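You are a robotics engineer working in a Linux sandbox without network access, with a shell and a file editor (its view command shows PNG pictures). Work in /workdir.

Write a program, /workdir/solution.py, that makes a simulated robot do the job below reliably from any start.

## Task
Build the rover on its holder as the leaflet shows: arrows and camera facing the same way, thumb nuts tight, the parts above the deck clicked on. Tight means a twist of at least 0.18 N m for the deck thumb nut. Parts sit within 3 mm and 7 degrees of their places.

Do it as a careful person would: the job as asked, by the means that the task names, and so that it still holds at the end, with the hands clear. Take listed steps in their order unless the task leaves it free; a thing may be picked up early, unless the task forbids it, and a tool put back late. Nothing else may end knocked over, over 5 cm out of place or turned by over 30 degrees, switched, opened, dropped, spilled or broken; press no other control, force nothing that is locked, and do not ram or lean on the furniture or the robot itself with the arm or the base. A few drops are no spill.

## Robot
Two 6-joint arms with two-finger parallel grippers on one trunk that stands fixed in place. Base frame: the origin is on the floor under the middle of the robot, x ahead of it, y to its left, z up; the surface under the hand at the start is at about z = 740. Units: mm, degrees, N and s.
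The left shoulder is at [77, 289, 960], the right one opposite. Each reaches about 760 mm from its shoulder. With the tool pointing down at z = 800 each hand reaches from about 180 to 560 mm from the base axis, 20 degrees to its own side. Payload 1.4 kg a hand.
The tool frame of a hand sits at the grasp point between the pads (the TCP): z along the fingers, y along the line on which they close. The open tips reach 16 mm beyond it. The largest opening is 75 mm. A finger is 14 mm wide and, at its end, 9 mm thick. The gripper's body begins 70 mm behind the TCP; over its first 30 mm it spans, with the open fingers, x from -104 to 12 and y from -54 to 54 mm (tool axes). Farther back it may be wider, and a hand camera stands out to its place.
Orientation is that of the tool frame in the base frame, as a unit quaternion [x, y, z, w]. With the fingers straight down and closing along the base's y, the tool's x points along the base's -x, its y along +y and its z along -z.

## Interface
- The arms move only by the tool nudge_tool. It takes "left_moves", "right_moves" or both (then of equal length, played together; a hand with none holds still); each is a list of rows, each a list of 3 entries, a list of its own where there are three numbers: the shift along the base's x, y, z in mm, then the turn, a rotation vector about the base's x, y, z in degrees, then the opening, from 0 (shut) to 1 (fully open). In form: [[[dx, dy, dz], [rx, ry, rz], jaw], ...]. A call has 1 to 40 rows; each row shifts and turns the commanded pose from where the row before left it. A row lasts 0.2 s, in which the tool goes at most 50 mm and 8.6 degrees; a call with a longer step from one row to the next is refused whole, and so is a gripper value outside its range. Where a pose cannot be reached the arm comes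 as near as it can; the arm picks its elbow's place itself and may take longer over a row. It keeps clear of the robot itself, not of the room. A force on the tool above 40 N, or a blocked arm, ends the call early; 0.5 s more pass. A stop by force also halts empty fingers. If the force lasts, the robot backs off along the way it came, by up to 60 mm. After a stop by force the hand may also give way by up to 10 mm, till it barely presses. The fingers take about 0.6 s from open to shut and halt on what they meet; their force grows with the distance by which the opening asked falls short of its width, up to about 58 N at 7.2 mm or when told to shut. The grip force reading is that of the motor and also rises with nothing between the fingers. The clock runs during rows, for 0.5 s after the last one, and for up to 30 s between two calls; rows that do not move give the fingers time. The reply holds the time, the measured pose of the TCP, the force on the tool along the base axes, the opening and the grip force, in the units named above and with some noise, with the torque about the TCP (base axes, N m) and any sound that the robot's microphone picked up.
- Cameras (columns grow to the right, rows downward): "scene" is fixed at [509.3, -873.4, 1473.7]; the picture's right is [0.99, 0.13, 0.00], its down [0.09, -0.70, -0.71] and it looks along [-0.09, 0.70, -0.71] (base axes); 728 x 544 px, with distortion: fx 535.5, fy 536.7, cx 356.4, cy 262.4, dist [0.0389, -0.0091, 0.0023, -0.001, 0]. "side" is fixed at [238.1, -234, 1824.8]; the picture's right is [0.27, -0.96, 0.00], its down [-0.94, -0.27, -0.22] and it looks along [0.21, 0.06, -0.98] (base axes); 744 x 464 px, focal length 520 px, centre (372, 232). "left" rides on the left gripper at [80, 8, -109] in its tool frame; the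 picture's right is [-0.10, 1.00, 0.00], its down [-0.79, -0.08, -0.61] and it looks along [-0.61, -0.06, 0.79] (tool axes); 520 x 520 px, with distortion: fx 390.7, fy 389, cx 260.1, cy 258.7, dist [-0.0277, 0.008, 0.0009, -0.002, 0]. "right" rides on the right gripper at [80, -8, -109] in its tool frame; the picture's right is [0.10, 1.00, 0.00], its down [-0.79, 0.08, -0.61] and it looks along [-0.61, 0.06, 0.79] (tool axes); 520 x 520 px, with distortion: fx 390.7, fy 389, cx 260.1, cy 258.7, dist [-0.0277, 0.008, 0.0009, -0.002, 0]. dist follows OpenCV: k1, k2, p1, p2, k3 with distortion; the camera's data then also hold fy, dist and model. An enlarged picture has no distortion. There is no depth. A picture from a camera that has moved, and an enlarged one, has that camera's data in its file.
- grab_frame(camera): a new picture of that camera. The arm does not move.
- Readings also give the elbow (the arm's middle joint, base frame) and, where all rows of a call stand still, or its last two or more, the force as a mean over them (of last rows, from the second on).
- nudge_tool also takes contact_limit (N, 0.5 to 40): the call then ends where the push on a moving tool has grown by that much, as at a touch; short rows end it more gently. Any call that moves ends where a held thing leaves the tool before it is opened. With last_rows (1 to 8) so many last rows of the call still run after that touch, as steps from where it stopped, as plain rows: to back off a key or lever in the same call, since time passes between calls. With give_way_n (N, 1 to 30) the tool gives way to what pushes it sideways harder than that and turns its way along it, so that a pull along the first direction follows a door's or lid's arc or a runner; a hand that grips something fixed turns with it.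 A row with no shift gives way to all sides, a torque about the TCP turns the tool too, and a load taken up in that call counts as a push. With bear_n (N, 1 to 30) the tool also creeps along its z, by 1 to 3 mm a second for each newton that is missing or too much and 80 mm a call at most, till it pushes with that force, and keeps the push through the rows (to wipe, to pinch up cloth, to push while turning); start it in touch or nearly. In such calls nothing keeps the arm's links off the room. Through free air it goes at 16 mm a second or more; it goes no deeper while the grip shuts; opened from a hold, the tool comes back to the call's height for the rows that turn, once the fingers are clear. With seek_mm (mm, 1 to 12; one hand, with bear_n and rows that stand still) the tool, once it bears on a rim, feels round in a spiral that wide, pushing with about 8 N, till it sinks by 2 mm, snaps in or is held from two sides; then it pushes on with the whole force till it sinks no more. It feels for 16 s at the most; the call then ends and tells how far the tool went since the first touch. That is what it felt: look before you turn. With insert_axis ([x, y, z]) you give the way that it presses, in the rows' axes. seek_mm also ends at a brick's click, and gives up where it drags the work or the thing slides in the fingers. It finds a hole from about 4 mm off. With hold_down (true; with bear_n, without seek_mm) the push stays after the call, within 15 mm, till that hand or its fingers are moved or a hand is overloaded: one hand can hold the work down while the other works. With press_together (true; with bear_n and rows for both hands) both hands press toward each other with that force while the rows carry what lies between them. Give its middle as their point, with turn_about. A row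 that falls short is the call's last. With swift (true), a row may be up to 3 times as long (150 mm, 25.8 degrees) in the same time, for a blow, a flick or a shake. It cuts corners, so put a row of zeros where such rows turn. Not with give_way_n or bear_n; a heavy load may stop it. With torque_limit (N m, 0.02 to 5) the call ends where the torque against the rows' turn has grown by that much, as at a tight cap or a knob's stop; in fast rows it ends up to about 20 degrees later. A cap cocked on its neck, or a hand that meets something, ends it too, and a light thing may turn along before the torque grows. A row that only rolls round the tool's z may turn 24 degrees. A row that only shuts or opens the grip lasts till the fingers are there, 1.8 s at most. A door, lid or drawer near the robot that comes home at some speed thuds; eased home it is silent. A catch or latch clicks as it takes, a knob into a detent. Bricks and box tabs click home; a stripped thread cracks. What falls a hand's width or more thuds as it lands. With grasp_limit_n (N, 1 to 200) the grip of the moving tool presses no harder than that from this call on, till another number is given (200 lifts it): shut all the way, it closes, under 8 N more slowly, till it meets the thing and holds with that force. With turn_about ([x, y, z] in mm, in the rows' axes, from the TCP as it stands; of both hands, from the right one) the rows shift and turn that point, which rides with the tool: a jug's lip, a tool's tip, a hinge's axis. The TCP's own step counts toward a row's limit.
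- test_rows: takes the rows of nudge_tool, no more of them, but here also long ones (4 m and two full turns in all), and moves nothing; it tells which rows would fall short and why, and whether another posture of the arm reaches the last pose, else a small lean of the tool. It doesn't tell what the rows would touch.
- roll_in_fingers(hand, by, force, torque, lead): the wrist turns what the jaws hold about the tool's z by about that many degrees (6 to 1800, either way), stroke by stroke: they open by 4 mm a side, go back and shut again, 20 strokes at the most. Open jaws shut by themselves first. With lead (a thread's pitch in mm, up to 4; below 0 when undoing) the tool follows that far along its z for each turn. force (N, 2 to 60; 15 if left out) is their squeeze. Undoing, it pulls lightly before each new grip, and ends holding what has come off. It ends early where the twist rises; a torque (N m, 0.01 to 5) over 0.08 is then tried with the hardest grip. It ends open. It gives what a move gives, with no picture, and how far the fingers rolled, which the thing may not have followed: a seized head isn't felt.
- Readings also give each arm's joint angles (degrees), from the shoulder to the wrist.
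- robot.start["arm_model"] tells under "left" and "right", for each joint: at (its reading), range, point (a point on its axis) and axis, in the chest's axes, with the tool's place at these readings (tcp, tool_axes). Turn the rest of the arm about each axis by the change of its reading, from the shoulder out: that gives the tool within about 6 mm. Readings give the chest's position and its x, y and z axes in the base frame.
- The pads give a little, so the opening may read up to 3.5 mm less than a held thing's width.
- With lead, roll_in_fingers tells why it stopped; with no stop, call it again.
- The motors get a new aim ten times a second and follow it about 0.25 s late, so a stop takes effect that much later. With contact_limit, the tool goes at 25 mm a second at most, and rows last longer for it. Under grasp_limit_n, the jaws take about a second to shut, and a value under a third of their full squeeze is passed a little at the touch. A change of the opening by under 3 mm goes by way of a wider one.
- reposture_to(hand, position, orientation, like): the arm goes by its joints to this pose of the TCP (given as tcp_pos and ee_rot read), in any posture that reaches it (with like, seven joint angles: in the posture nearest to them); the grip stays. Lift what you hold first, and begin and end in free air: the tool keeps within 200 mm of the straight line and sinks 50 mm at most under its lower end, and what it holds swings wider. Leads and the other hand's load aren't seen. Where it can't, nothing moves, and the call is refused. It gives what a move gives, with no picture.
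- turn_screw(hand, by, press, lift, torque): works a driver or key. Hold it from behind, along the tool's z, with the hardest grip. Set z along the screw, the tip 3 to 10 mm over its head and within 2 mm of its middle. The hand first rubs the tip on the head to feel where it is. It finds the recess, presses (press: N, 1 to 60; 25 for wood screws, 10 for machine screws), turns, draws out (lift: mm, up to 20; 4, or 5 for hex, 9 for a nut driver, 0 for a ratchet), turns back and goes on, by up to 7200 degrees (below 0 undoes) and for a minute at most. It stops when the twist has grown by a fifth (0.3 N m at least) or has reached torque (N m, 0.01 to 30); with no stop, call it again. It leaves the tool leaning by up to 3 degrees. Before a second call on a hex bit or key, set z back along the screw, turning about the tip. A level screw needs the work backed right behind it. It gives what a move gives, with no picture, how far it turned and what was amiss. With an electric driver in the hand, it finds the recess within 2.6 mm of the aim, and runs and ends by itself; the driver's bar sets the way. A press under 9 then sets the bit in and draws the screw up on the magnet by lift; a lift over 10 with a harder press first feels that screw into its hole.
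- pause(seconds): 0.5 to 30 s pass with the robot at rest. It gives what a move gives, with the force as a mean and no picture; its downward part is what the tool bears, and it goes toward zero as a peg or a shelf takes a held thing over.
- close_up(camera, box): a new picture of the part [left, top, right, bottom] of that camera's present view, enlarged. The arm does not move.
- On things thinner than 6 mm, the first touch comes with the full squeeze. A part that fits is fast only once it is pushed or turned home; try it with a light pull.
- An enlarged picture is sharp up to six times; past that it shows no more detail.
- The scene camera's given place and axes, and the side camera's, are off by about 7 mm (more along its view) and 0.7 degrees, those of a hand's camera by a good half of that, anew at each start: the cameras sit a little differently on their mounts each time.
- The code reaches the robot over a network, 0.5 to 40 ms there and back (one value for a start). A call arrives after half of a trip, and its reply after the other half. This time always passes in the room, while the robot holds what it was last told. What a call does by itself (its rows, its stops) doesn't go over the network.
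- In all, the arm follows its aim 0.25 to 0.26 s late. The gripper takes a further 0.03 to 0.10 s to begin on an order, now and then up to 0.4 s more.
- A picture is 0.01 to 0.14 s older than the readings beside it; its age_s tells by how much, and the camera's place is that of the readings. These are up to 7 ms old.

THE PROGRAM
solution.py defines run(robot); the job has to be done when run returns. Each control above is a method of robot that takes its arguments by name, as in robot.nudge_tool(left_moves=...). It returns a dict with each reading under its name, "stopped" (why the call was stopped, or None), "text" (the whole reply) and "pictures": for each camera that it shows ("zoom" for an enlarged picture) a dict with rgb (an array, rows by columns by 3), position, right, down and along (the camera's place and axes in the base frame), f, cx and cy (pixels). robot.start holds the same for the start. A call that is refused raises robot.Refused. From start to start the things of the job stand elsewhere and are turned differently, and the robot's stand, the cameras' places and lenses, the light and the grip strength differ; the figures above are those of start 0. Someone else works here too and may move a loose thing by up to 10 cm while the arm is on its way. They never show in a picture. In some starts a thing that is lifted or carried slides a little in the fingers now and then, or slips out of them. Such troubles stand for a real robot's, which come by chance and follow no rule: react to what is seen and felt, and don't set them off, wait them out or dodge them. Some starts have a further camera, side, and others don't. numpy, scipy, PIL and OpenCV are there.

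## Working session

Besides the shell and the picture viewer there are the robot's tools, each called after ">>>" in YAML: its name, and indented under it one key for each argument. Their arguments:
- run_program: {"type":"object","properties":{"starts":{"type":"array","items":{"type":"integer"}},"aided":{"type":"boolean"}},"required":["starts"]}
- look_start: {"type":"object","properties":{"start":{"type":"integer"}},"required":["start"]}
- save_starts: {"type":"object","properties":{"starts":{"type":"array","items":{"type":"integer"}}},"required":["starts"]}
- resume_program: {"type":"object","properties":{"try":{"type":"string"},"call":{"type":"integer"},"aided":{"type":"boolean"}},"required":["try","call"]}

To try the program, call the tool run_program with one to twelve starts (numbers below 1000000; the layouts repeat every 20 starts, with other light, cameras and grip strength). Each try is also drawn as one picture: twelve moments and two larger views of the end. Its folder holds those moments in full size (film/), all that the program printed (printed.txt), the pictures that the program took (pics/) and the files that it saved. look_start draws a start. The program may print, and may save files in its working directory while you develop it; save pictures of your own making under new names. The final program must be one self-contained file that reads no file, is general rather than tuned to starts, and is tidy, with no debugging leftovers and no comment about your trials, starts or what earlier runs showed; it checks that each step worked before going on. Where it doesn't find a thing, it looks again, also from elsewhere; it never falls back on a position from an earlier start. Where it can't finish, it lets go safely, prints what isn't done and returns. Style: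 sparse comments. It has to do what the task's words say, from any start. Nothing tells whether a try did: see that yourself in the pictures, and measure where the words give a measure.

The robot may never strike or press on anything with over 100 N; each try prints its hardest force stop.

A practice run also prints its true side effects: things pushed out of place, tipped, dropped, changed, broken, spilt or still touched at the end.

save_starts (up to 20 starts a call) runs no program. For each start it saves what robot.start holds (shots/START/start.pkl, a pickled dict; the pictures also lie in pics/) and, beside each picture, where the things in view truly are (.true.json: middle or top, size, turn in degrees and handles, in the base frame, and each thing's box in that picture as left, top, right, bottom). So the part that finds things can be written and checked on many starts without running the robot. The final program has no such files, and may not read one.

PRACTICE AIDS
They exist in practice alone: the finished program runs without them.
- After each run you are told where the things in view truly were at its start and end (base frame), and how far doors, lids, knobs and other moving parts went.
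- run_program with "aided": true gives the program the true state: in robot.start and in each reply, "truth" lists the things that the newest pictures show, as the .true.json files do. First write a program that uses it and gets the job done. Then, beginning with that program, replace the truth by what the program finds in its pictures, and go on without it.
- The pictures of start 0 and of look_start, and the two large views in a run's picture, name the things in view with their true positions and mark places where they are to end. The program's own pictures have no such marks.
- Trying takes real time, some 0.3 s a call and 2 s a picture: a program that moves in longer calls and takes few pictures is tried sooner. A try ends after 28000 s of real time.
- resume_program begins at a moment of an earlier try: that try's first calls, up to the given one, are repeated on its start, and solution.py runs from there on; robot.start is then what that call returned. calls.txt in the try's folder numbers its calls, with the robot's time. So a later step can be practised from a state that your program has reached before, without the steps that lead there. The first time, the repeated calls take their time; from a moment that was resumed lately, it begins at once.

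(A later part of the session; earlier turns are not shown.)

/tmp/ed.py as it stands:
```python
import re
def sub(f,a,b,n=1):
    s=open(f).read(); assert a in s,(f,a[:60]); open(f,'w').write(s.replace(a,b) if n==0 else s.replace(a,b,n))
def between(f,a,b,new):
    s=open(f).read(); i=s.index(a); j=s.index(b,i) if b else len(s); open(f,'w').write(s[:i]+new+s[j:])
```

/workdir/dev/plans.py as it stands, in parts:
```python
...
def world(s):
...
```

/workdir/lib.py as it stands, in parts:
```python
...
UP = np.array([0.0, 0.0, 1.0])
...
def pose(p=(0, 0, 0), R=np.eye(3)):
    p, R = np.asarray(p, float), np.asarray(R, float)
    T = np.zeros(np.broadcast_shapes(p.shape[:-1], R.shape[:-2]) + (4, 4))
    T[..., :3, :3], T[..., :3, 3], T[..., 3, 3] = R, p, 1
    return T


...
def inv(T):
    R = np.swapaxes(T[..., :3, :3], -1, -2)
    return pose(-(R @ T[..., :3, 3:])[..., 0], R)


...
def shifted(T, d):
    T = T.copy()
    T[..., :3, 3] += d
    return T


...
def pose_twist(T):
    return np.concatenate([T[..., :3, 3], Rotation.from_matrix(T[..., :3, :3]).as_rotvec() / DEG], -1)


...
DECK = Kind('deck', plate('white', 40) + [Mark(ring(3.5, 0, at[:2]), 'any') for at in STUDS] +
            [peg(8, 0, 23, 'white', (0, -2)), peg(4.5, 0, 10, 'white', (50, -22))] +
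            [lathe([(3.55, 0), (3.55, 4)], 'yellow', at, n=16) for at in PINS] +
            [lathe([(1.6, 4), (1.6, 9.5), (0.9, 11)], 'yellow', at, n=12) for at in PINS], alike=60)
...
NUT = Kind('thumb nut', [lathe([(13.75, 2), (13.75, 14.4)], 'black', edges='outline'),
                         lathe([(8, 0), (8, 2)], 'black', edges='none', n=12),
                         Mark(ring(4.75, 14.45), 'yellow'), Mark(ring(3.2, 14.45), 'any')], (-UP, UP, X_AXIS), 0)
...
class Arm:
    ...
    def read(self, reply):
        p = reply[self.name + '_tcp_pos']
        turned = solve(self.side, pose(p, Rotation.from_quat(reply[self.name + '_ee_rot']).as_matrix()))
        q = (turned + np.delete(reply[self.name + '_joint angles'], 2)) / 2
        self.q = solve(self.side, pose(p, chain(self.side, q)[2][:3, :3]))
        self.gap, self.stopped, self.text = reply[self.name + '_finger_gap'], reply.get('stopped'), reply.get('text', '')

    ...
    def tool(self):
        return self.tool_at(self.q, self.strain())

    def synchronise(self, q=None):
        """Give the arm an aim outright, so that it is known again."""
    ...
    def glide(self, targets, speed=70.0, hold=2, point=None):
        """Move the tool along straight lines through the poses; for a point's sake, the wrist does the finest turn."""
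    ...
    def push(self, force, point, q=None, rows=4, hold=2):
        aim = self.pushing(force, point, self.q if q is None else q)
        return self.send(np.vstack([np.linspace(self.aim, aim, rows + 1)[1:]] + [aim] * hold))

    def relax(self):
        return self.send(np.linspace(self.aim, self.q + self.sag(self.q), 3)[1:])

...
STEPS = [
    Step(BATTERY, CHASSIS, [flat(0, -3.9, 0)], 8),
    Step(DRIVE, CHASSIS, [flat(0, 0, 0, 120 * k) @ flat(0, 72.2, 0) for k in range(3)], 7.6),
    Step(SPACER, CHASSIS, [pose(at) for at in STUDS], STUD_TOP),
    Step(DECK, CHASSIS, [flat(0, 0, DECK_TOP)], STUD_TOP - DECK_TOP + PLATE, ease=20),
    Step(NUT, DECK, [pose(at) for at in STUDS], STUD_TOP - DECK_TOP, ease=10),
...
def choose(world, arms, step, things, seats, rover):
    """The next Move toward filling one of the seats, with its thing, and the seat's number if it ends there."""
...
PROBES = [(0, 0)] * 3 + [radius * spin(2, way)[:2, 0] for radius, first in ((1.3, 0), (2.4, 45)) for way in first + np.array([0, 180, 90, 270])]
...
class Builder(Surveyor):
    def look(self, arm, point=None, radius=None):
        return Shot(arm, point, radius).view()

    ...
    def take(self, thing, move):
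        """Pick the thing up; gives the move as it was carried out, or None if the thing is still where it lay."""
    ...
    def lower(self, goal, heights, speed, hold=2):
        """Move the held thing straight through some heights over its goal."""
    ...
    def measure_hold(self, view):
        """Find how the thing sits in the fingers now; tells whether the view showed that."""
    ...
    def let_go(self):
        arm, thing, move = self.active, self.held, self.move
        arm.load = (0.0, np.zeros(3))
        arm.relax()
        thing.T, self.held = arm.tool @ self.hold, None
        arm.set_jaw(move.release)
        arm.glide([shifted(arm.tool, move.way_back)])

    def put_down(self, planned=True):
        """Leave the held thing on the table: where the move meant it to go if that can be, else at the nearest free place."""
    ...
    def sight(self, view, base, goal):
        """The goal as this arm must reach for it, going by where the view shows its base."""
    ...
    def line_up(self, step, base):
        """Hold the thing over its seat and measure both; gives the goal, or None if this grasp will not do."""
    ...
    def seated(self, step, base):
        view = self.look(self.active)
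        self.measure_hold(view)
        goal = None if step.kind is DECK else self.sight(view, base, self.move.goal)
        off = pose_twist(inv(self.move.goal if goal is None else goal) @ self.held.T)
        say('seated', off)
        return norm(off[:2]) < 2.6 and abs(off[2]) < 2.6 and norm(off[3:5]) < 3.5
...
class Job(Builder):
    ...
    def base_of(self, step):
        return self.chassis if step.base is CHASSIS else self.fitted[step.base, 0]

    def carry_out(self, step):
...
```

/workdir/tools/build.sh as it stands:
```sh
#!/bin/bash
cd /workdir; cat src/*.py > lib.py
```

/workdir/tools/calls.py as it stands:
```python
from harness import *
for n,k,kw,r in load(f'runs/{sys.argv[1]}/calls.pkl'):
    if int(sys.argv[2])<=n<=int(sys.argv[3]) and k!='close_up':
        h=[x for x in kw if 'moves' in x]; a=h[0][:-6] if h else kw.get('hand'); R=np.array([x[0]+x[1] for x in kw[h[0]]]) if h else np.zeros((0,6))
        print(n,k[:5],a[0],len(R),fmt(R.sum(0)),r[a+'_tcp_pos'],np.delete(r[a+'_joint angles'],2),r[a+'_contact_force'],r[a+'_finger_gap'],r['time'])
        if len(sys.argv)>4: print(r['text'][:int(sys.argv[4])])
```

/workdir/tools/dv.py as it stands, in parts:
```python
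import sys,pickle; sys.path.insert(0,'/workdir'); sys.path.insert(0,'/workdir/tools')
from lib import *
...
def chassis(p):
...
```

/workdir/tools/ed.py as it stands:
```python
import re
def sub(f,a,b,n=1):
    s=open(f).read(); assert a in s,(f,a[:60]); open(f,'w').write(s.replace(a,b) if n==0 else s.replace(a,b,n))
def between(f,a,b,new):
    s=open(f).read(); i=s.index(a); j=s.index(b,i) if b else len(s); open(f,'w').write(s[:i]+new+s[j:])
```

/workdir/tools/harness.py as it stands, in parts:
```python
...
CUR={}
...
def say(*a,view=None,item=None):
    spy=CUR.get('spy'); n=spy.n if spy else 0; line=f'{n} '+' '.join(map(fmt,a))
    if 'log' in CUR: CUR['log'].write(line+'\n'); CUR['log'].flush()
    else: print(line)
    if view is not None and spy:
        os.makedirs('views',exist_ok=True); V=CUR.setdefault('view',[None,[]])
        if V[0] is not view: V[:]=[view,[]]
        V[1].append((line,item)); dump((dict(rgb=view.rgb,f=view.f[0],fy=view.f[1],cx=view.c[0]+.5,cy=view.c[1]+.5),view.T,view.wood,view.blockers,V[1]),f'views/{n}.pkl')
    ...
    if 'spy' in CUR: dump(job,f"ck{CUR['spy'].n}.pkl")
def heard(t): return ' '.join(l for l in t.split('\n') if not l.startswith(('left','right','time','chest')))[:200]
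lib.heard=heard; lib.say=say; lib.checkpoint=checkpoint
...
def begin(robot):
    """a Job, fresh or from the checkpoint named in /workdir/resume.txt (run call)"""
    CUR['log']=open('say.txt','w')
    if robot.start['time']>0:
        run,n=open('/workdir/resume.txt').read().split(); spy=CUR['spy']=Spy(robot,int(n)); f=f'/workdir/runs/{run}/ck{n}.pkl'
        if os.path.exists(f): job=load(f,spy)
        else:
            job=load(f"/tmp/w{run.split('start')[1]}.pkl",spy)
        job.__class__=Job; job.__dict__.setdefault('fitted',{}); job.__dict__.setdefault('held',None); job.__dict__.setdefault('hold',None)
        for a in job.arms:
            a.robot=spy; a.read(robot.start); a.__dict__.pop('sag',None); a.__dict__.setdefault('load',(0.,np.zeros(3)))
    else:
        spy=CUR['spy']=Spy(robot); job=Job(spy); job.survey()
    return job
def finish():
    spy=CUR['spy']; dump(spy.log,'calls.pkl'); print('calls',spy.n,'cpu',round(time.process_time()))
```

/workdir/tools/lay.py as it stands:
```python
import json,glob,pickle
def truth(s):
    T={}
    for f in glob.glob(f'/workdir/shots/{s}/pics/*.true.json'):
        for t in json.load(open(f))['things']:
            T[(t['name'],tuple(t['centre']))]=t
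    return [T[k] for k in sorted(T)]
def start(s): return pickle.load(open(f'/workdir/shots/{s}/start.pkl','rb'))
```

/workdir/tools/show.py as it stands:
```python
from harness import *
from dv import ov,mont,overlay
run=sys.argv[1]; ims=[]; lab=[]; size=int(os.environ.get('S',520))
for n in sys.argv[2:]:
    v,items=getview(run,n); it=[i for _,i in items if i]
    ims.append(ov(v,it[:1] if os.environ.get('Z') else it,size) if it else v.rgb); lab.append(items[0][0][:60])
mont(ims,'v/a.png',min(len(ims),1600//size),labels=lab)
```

>>> resume_program:
  try: "024_start1"
  call: 292

```text
start 1: the program ran to its end; ended at 491 s after 13 calls; force stops 0; side effects: none; picture: runs/026_start1/film.png
truly, at the start (base frame, mm): wheel drive middle [471.0, 313.0, 762.0], turned 142.0 degrees; wheel drive middle [505.0, 175.0, 762.0], turned -18.0 degrees; wheel drive middle [625.0, 325.0, 762.0], turned 27.0 degrees; battery pack middle [402.0, 150.0, 752.0], turned -96.0 degrees; deck spacer middle [381.0, 301.0, 760.0], turned 57.0 degrees; deck spacer middle [321.0, -143.0, 760.0], turned 103.0 degrees; deck spacer middle [456.0, 93.0, 760.0], turned -100.0 degrees; rover deck middle [425.0, -425.0, 754.0], turned -84.0 degrees; deck thumb nut middle [512.0, 20.0, 747.0], turned -69.0 degrees; deck thumb nut middle [339.0, 24.0, 747.0], turned -2.0 degrees; deck thumb nut middle [697.0, -167.0, 747.0], turned -17.0 degrees; driver board middle [614.0, -277.0, 749.0], turned 63.0 degrees; camera mast middle [605.0, -375.0, 787.0], turned -7.0 degrees; mast camera middle [726.0, -422.0, 763.0], turned -168.0 degrees; stop button middle [532.0, -590.0, 755.0], turned 27.0 degrees; rover chassis middle [450.0, -130.0, 793.0], turned -90.0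 degrees
truly, at the end (base frame, mm): wheel drive middle [404.0, -59.0, 782.0], turned 120.0 degrees; wheel drive middle [541.0, -121.0, 787.0], turned -1.0 degrees; wheel drive middle [417.0, -209.0, 782.0], turned -121.0 degrees; battery pack middle [449.0, -130.0, 782.0], turned -90.0 degrees; deck spacer middle [498.0, -55.0, 790.0], turned 65.0 degrees; deck spacer middle [357.0, -97.0, 777.0], turned -161.0 degrees; deck spacer middle [515.0, -189.0, 777.0], turned -37.0 degrees; rover deck middle [447.0, -373.0, 754.0], turned -85.0 degrees; deck thumb nut middle [512.0, 20.0, 747.0], turned -69.0 degrees; deck thumb nut middle [339.0, 24.0, 747.0], turned -2.0 degrees; deck thumb nut middle [697.0, -167.0, 747.0], turned -17.0 degrees; driver board middle [614.0, -277.0, 749.0], turned 63.0 degrees; camera mast middle [605.0, -375.0, 787.0], turned -7.0 degrees; mast camera middle [726.0, -422.0, 763.0], turned -168.0 degrees; stop button middle [532.0, -590.0, 755.0], turned 27.0 degrees; rover chassis middle [450.0, -130.0, 793.0], turned -90.0 degrees
Traceback (most recent call last):
  File "solution.py", line 7, in run
    for step in STEPS[:4]: job.carry_out(step)
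                           ~~~~~~~~~~~~~^^^^^^
  File "/workdir/lib.py", line 1887, in carry_out
    elif self.insert(step, base):
         ~~~~~~~~~~~^^^^^^^^^^^^
  File "/workdir/lib.py", line 1834, in insert
    goal = self.line_up(step, base)
  File "/workdir/lib.py", line 1819, in line_up
    self.carry(over)
    ~~~~~~~~~~^^^^^^
  File "/workdir/lib.py", line 1730, in carry
    self.check_grip()
    ~~~~~~~~~~~~~~~^^
  File "/workdir/lib.py", line 1724, in check_grip
    raise self.lose(thing)
lib.Lost: [ 448.62 -286.7   857.62]

calls 305 cpu 5
```

```bash
cd /workdir && cat runs/026_start1/say.txt; ./py tools/calls.py 026_start1 292 305; wc -l lib.py
```

```text
294 == deck [398.2 -430.3 755.5] right seat 0 0.30 0.79 0.00
297 base [-1.9 0.6 0.0 0.0 -0.2 -0.1] 0.67 0.52
299 refit deck [-2.7 3.1 1.1 0.1 -0.1 -0.0] 0.80 1.00 0.78
301 at grasp [-1.3 1.8 0.3 0.0 -0.2 -0.3] 0.75 1.00
302 closed -0.90
304 nudge_tool TEXT stopped in row 10 (right hand): the held thing left the tool; the commanded pose is now the measured one
293 repos l 0 [0.0 0.0 0.0 0.0 0.0 0.0] [503.8, -58.7, 851.5] [38.8 61.6 41.9 50.6 87.2 -9.3] [1.3, -0.8, 0.3] 33.0 466.0
294 repos r 0 [0.0 0.0 0.0 0.0 0.0 0.0] [271.0, -448.4, 977.7] [-30.2   5.3  99.6  75.4  90.1 -30.1] [-0.9, -0.4, 0.3] 32.9 466.7
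295 nudge l 23 [-239.6 507.6 124.3 9.8 22.6 49.7] [272.3, 448.1, 978.5] [-29.9   5.2  99.5  75.4  90.1 -30. ] [2.5, 1.5, 0.2] 33.0 474.6
296 nudge r 17 [181.5 330.6 -111.5 4.0 -2.6 -1.0] [449.6, -123.5, 872.8] [21.2 43.8 68.2 64.3 87.6 22.3] [-3.3, -2.0, -0.5] 32.9 478.6
298 nudge r 15 [-28.2 -320.0 -36.6 -5.3 -2.3 6.0] [423.8, -434.4, 822.5] [-18.2  38.8  88.5  50.   88.9 -23.1] [3.2, -1.0, -0.3] 43.0 482.5
300 nudge r 10 [-4.2 12.6 -77.1 1.4 2.4 -0.5] [425.7, -430.3, 762.9] [-17.6  45.2  92.5  39.5  88.8 -22.4] [0.1, -0.3, 0.5] 32.9 485.5
302 nudge r 1 [0.0 0.0 0.0 0.0 0.0 0.0] [425.9, -430.1, 762.8] [-17.6  45.2  92.5  39.4  88.7 -22.4] [0.7, -1.0, 3.1] 15.1 486.6
303 nudge r 4 [15.2 -8.2 66.0 -1.2 -3.7 0.2] [427.1, -431.4, 802.2] [-17.8  40.9  90.   46.1  88.7 -22.4] [0.0, 0.4, -3.2] 15.1 488.0
304 nudge r 18 [12.9 316.7 52.0 4.6 4.3 -6.0] [469.5, -280.6, 869.5] [ 1.7 40.6 74.3 61.6 87.9  1.1] [2.5, -0.1, 0.0] 0.2 490.5
305 repos r 0 [0.0 0.0 0.0 0.0 0.0 0.0] [467.7, -283.5, 868.6] [ 1.4 40.5 74.7 61.7 87.9  0.3] [0.5, 0.6, -0.4] 0.2 491.3
1896 lib.py
```

View /workdir/runs/026_start1/film.png

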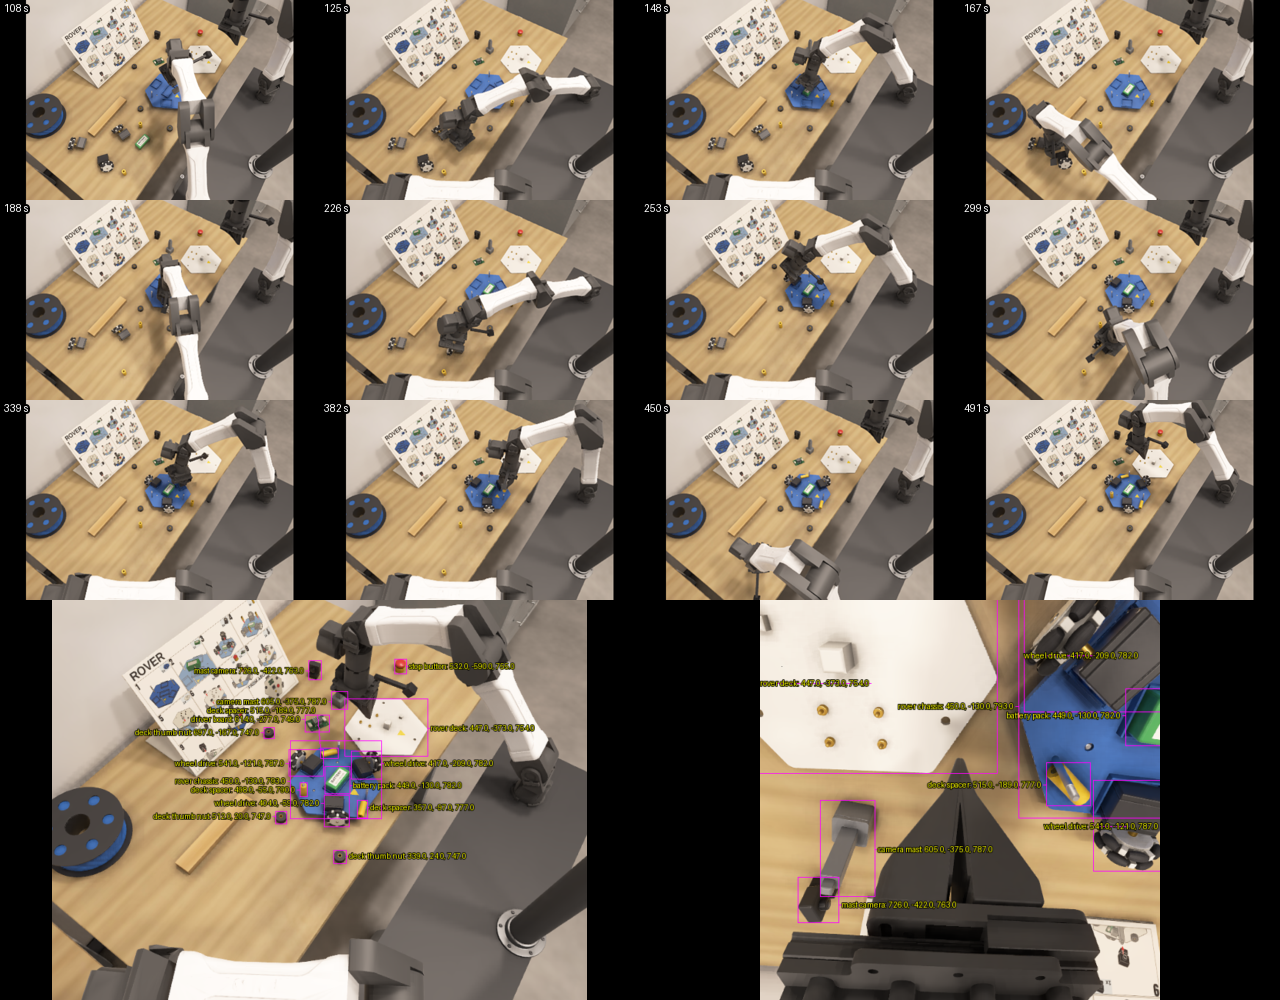

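```bash
cd /workdir && ./py tools/calls.py 024_start1 290 292; diff <(head -292 runs/024_start1/calls.txt) <(head -292 runs/026_start1/calls.txt) | head -20; tail -5 runs/024_start1/printed.txt | cut -c1-300; head -5 runs/026_start1/calls.txt; ls runs/026_start1 runs/026_start1/film
```

```text
290 nudge l 2 [15.0 -13.0 37.4 -3.7 -3.8 -0.5] [500.7, -57.1, 807.5] [38.9 62.9 49.1 42.9 87.2 -9.3] [-0.5, 1.2, 1.8] 13.6 462.7
291 nudge l 1 [0.0 0.0 0.0 0.0 0.0 0.0] [501.8, -57.7, 809.0] [38.9 63.  48.8 43.  87.2 -9.3] [-3.5, 1.8, -0.5] 32.9 463.6
292 nudge l 6 [4.8 -2.4 62.4 -1.6 -1.8 0.0] [504.1, -58.6, 851.8] [38.8 61.7 41.7 50.7 87.2 -9.4] [2.0, -2.2, -1.8] 32.9 465.4
64c64
< 64 132.2 s nudge_tool
---
> 64 132.1 s nudge_tool
72c72
< 72 144.4 s nudge_tool
---
> 72 144.3 s nudge_tool
74,79c74,79
< 74 146.2 s close_up
< 75 147.6 s nudge_tool
< 76 148.7 s nudge_tool
< 77 150.5 s nudge_tool
< 78 158.2 s nudge_tool
< 79 161.6 s nudge_tool
---
> 74 146.1 s close_up
> 75 147.5 s nudge_tool
> 76 148.6 s nudge_tool
> 77 150.4 s nudge_tool
calls 292 cpu 28
1 1.5 s nudge_tool
2 2.8 s nudge_tool
3 6.0 s nudge_tool
4 6.0 s close_up
5 8.2 s nudge_tool
runs/026_start1:
calls.pkl
calls.txt
ck294.pkl
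film
film.png
pics
printed.txt
say.txt
solution.py
views

runs/026_start1/film:
00_108s.png
01_125s.png
02_148s.png
03_167s.png
04_188s.png
05_226s.png
06_253s.png
07_299s.png
08_339s.png
09_382s.png
10_450s.png
11_491s.png
```

```bash
cd /workdir && S=500 ./py tools/show.py 026_start1 297 301
```

```text
(no output)
```

View /workdir/v/a.png

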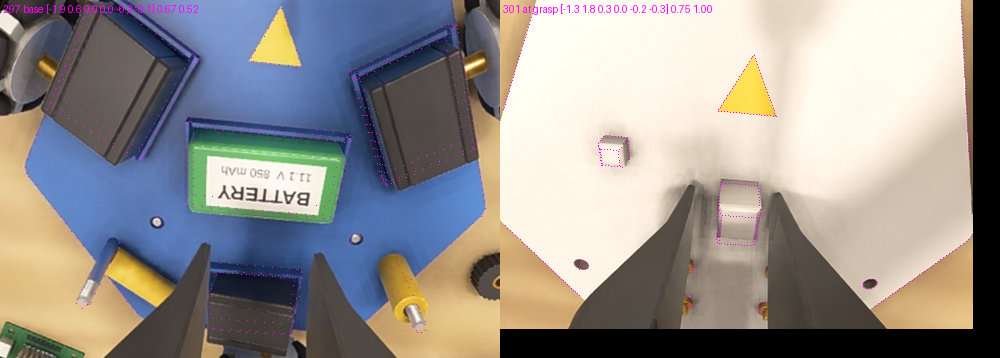

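```bash
cd /workdir; ls /tmp/w*.pkl; (./py dev/plans.py 0 1 4 14 > /tmp/p1.txt 2>&1 &); ./py dev/plans.py 3 10 18; sleep 5; cat /tmp/p1.txt
```

```text
/tmp/w0.pkl
/tmp/w1.pkl
/tmp/w10.pkl
/tmp/w14.pkl
/tmp/w18.pkl
/tmp/w3.pkl
/tmp/w4.pkl
/tmp/w6.pkl
/tmp/w7.pkl
3 21 attery:r0/0 c0.1;  drive:r19/0 c0.8 (3s);  drive:r11/30 c1.9;  drive>:l9/29 c2.5;  drive:r12/8 c0.4; spacer:r1/0 c0.0; spacer:r1/0 c0.0; spacer>:l46/45 c2.4; spacer:r0/0 c0.0; deck:r0/0 c0.3; mb nut:r1/0 c0.3; mb nut:r0/0 c0.4; mb nut>:l0/0 c1.0 (7s); mb nut:r0/0 c0.3; **button NONE [ 744. -559.  756.]**;  board:r7/8 c0.5; mast:r8/7 c0.2; camera:r30/30 c1.9
10 13 attery:r1/0 c0.1;  drive:r21/0 c0.9;  drive>:l20/19 c2.1;  drive:r27/7 c1.0;  drive>:l20/19 c1.7;  drive:r12/8 c0.4; spacer:r1/0 c0.0; spacer:r1/0 c0.0; spacer:l30/30 c1.3; deck:r1/0 c0.3; mb nut:l7/7 c1.1; mb nut>:l0/0 c1.0 (8s); mb nut:r0/0 c0.3; **mb nut NONE [774. 150. 747.]**; button:r30/30 c1.8;  board:r22/22 c1.4; mast>:r60/60 c4.1; mast:r0/0 c0.0; camera>:r15/15 c0.6; camera:r7/7 c0.1
18 17 attery:r0/0 c0.1;  drive:r12/8 c0.4;  drive>:l22/3 c1.4;  drive:r19/0 c0.8;  drive>:l20/19 c1.6;  drive:r12/8 c0.4; spacer:r1/0 c0.0; spacer:r7/7 c0.2; **spacer NONE [722. 110. 760.]**; deck:r1/0 c0.3; mb nut:r0/0 c0.3; mb nut:r0/0 c0.4x; mb nut>:l0/0 c0.9 (10s); mb nut:r0/0 c0.3; button:r30/30 c1.7; ** board NONE [ 303. -216.  749.]**; mast:r7/8 c0.1; camera>:r14/15 c0.7; camera:r0/0 c0.0
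0 26 attery:r7/7 c0.2;  drive:l12/8 c0.4 (3s);  drive:r27/7 c1.0;  drive>:l55/56 c5.2;  drive:r4/15 c0.6; spacer:r1/0 c0.0; spacer:l22/23 c0.8; spacer:r30/30 c1.4; deck:r1/0 c0.3; mb nut:l0/0 c0.4; mb nut>:l0/0 c0.9 (10s); mb nut:r0/0 c0.3; mb nut>:l22/22 c1.8 (4s); mb nut:r0/0 c0.3; button:r0/0 c0.2; ** board NONE [ 370. -218.  749.]**; mast:r8/7 c0.1; camera>:r22/22 c0.8; camera:r7/7 c0.1
1 9 attery:r23/22 c1.1;  drive:l13/8 c0.4;  drive>:l20/19 c2.0;  drive:r19/0 c0.8;  drive>:l20/19 c1.7;  drive:r12/8 c0.4; spacer:r1/0 c0.1; spacer:r8/7 c0.3; spacer:l22/23 c0.8; deck:r1/0 c0.3; mb nut:r0/0 c0.3; mb nut:r7/7 c1.7; mb nut>:r37/38 c2.8 (3s); mb nut:r0/0 c0.3; button:r8/7 c0.5;  board:r22/22 c1.3; mast:r15/15 c0.4; camera>:r45/45 c2.9; camera:r7/7 c0.1
4 13 attery:l31/30 c3.3;  drive:r5/15 c0.7;  drive:l19/0 c0.8;  drive>:l44/26 c3.7;  drive:l12/8 c0.6; spacer:l2/0 c0.0; spacer:l16/15 c0.5; spacer:l38/38 c2.1; deck:r0/0 c0.3; mb nut:l0/0 c0.4; mb nut>:l15/15 c1.3 (4s); mb nut:l0/0 c0.3; mb nut>:l37/38 c3.1; mb nut:l0/0 c0.7; button:r0/0 c0.2;  board:r7/8 c0.5; mast:r15/15 c0.3; camera>:r1/0 c0.6; camera:l15/15 c0.3
14 6 attery:r31/30 c1.8;  drive:l15/15 c0.6;  drive:r19/0 c1.1;  drive>:l24/55 c4.8;  drive:r4/15 c1.0; spacer:r1/0 c0.0; spacer:l14/15 c0.7; spacer>:l38/38 c1.7; spacer:r0/0 c0.0; deck:r1/0 c0.3; mb nut:r0/0 c0.3; mb nut:r0/0 c0.3; mb nut:r1/0 c0.9; button:r8/7 c0.5;  board:r0/0 c0.4; mast>:r45/45 c2.3; mast:r0/0 c0.0; camera>:r45/45 c2.3; camera:r0/0 c0.0
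```

```bash
cd /workdir && cat > /tmp/e1.py <<'EOF'
from ed import *
sub('tools/harness.py',"run,n=open('/workdir/resume.txt').read().split();","run,n=[l.split() for l in open('/workdir/resume.txt') if l.split()[0].endswith(f'start{START}')][-1];")
sub('tools/harness.py',"CUR={}\n","CUR={}\nSTART=int(os.getcwd().split('start')[1]) if '_start' in os.getcwd() else None\n")
EOF
./py /tmp/e1.py; for s in 0 1 3 4 6 7 10 14 18; do echo "017_start$s 54"; done > resume.txt
cat > solution.py <<'EOF'
import sys; sys.path[:0]=['/workdir','/workdir/tools']
from harness import *
def state(job,goal):
    a=job.active; r=CUR['spy'].last
    say('   state',pose_twist(inv(goal)@a.tool@job.hold),a.q,a.gap,r[a.name+'_contact_force'],r[a.name+'_wrist_torque'],r['time'])
def nuts(job,robot):
    for step in STEPS[2:4]: job.carry_out(step)
    step=STEPS[4]; base=job.base_of(step)
    seats={k:base.T@s for k,s in enumerate(step.seats)}
    move,thing,k=choose(job.world,job.arms,step,[t for t in job.world.things if t.kind is NUT],seats,job.chassis.T)
    move=job.take(thing,move); arm=move.arm
    goal=job.line_up(step,base); job.lower(goal,(step.depth+10,step.depth-8),25); state(job,goal)
    v=job.look(arm); job.measure_hold(v); goal=job.sight(v,base,goal); state(job,goal)
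    for n in range(4):
        arm.read(robot.roll_in_fingers(hand=arm.name,by=[180,720,1800,1800][n],force=15,lead=1.0,torque=0.25)); state(job,goal)
        say('view',view=job.look(arm))
    arm.jaw=arm.gap; arm.synchronise(); arm.glide([shifted(arm.tool,40*UP)]); say('view',view=job.look(arm))
def clicks(job,robot):
    job.fitted[DECK,0]=[t for t in job.world.things if t.kind is DECK][0]
    for step in STEPS[5:]:
        base=job.base_of(step); seat=base.T@step.seats[0]
        while True:
            move,thing,k=choose(job.world,job.arms,step,[t for t in job.world.things if t.kind is step.kind],{0:seat},job.chassis.T)
            say('==',step.kind.name,k); move=job.take(thing,move)
            if move and k is None: job.put_down()
            elif move: break
        arm=move.arm
        for probe in PROBES:
            goal=job.line_up(step,base); off=job.lower(shifted(goal,np.r_[probe,0]),(step.depth+10,step.depth-8),25)
            if off[2]<step.depth-3: break
            job.lower(pose(np.r_[thing.T[:2,3],goal[2,3]],goal[:3,:3]),[step.depth+22],60)
        if off[2]>5: job.lower(pose(np.r_[thing.T[:2,3],goal[2,3]],goal[:3,:3]),[0],30)
        for F in (3,6,10,15,20,26):
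            arm.push(-F*UP,goal[:3,3]); say('F',F); state(job,goal)
            if 'click' in arm.text: break
        arm.relax(); state(job,goal); job.seated(step,base)
        arm.push(3*UP,goal[:3,3]); say('pull'); state(job,goal); arm.relax(); job.seated(step,base)
        job.let_go(); thing.T,thing.loose,job.fitted[step.kind,0]=seat,False,thing
def run(robot):
    job=begin(robot)
    try:
        for a in job.arms: a.synchronise()
        (nuts if START==14 else clicks)(job,CUR['spy'])
    except Exception: print(traceback.format_exc()[-500:])
    finish()
EOF
sed -i 's/)))\[:200\]/)))[:400]/; s/\]\[:200\]/][:400]/; s/)\[:200\]/)[:400]/' tools/harness.py; tools/build.sh
```

```text
(no output)
```

>>> resume_program:
  try: "017_start14"
  call: 54

```text
start 14: the program ran to its end; ended at 830 s after 411 calls; force stops 0; side effects: none; picture: runs/027_start14/film.png
truly, at the start (base frame, mm): wheel drive middle [622.0, 230.0, 765.0], turned -68.0 degrees; wheel drive middle [551.0, 131.0, 772.0], turned 179.0 degrees; wheel drive middle [618.0, -59.0, 762.0], turned 2.0 degrees; battery pack middle [349.0, 206.0, 752.0], turned 33.0 degrees; deck spacer middle [635.0, 46.0, 760.0], turned -120.0 degrees; deck spacer middle [506.0, 240.0, 760.0], turned -114.0 degrees; deck spacer middle [396.0, 86.0, 760.0], turned 15.0 degrees; rover deck middle [396.0, -436.0, 754.0], turned -91.0 degrees; deck thumb nut middle [467.0, 32.0, 747.0], turned -16.0 degrees; deck thumb nut middle [375.0, 11.0, 747.0], turned 115.0 degrees; deck thumb nut middle [293.0, -109.0, 747.0], turned 1.0 degrees; driver board middle [542.0, -276.0, 749.0], turned -103.0 degrees; camera mast middle [652.0, -582.0, 787.0], turned -19.0 degrees; mast camera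 middle [680.0, -492.0, 763.0], turned 41.0 degrees; stop button middle [566.0, -531.0, 755.0], turned -59.0 degrees; servo driver box middle [394.0, 740.0, 748.0], turned -15.0 degrees
truly, at the end (base frame, mm): wheel drive middle [622.0, 230.0, 765.0], turned -68.0 degrees; wheel drive middle [551.0, 131.0, 772.0], turned 179.0 degrees; wheel drive middle [618.0, -59.0, 762.0], turned 2.0 degrees; battery pack middle [349.0, 206.0, 752.0], turned 33.0 degrees; deck spacer middle [549.0, -367.0, 760.0], turned -160.0 degrees; deck spacer middle [454.0, -127.0, 796.0], turned -82.0 degrees; deck spacer middle [347.0, -231.0, 791.0], turned 177.0 degrees; rover deck middle [396.0, -436.0, 754.0], turned -91.0 degrees; deck thumb nut middle [467.0, 32.0, 747.0], turned -16.0 degrees; deck thumb nut middle [375.0, 11.0, 747.0], turned 115.0 degrees; deck thumb nut middle [293.0, -109.0, 747.0], turned 1.0 degrees; driver board middle [542.0, -276.0, 749.0], turned -103.0 degrees; camera mast middle [652.0, -582.0, 787.0], turned -19.0 degrees; mast camera middle [680.0, -492.0, 763.0], turned 41.0 degrees; stop button middle [566.0, -531.0, 755.0], turned -59.0 degrees; rover chassis middle [426.0, -211.0, 798.0], turned -76.0 degrees
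Traceback (most recent call last):
  File "solution.py", line 43, in run
    (nuts if START==14 else clicks)(job,CUR['spy'])
    ~~~~~~~~~~~~~~~~~~~~~~~~~~~~~~~^^^^^^^^^^^^^^^^
  File "solution.py", line 7, in nuts
    for step in STEPS[2:4]: job.carry_out(step)
                            ~~~~~~~~~~~~~^^^^^^
  File "/workdir/lib.py", line 1892, in carry_out
    raise Unfinished(f'the {step.kind.name} could not be fitted')
lib.Unfinished: the spacer could not be fitted

calls 465 cpu 54
```

>>> resume_program:
  try: "017_start4"
  call: 54

```text
start 4: the program ran to its end; ended at 292 s after 124 calls; force stops 0; side effects: none; picture: runs/028_start4/film.png
truly, at the start (base frame, mm): wheel drive middle [538.0, 275.0, 762.0], turned -37.0 degrees; wheel drive middle [532.0, -119.0, 762.0], turned -58.0 degrees; wheel drive middle [714.0, 57.0, 772.0], turned 137.0 degrees; battery pack middle [668.0, 164.0, 752.0], turned -123.0 degrees; deck spacer middle [704.0, 219.0, 760.0], turned 9.0 degrees; deck spacer middle [594.0, 85.0, 760.0], turned -161.0 degrees; deck spacer middle [440.0, 199.0, 760.0], turned 72.0 degrees; rover deck middle [258.0, -172.0, 754.0], turned -135.0 degrees; deck thumb nut middle [630.0, 215.0, 747.0], turned -68.0 degrees; deck thumb nut middle [365.0, 147.0, 747.0], turned 98.0 degrees; deck thumb nut middle [702.0, 300.0, 747.0], turned 41.0 degrees; driver board middle [215.0, -429.0, 749.0], turned -104.0 degrees; camera mast middle [426.0, -447.0, 787.0], turned -69.0 degrees; mast camera middle [337.0, -385.0, 763.0], turned -55.0 degrees; stop button middle [436.0, -225.0, 755.0], turned -57.0 degrees; rover chassis middle [438.0, 14.0, 793.0], turned -135.0 degrees
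truly, at the end (base frame, mm): wheel drive middle [538.0, 275.0, 762.0], turned -37.0 degrees; wheel drive middle [532.0, -119.0, 762.0], turned -58.0 degrees; wheel drive middle [714.0, 57.0, 772.0], turned 137.0 degrees; battery pack middle [668.0, 164.0, 752.0], turned -123.0 degrees; deck spacer middle [704.0, 219.0, 760.0], turned 9.0 degrees; deck spacer middle [594.0, 85.0, 760.0], turned -161.0 degrees; deck spacer middle [440.0, 199.0, 760.0], turned 72.0 degrees; rover deck middle [260.0, -174.0, 754.0], turned -135.0 degrees; deck thumb nut middle [630.0, 215.0, 747.0], turned -68.0 degrees; deck thumb nut middle [365.0, 147.0, 747.0], turned 98.0 degrees; deck thumb nut middle [702.0, 300.0, 747.0], turned 41.0 degrees; driver board middle [299.0, -213.0, 758.0], turned -135.0 degrees; camera mast middle [260.0, -174.0, 793.0], turned -45.0 degrees; mast camera middle [259.0, -173.0, 853.0], turned -134.0 degrees; stop button middle [209.0, -186.0, 766.0], turned -116.0 degrees; rover chassis middle [438.0, 14.0, 793.0], turned -135.0 degrees
calls 178 cpu 15
```

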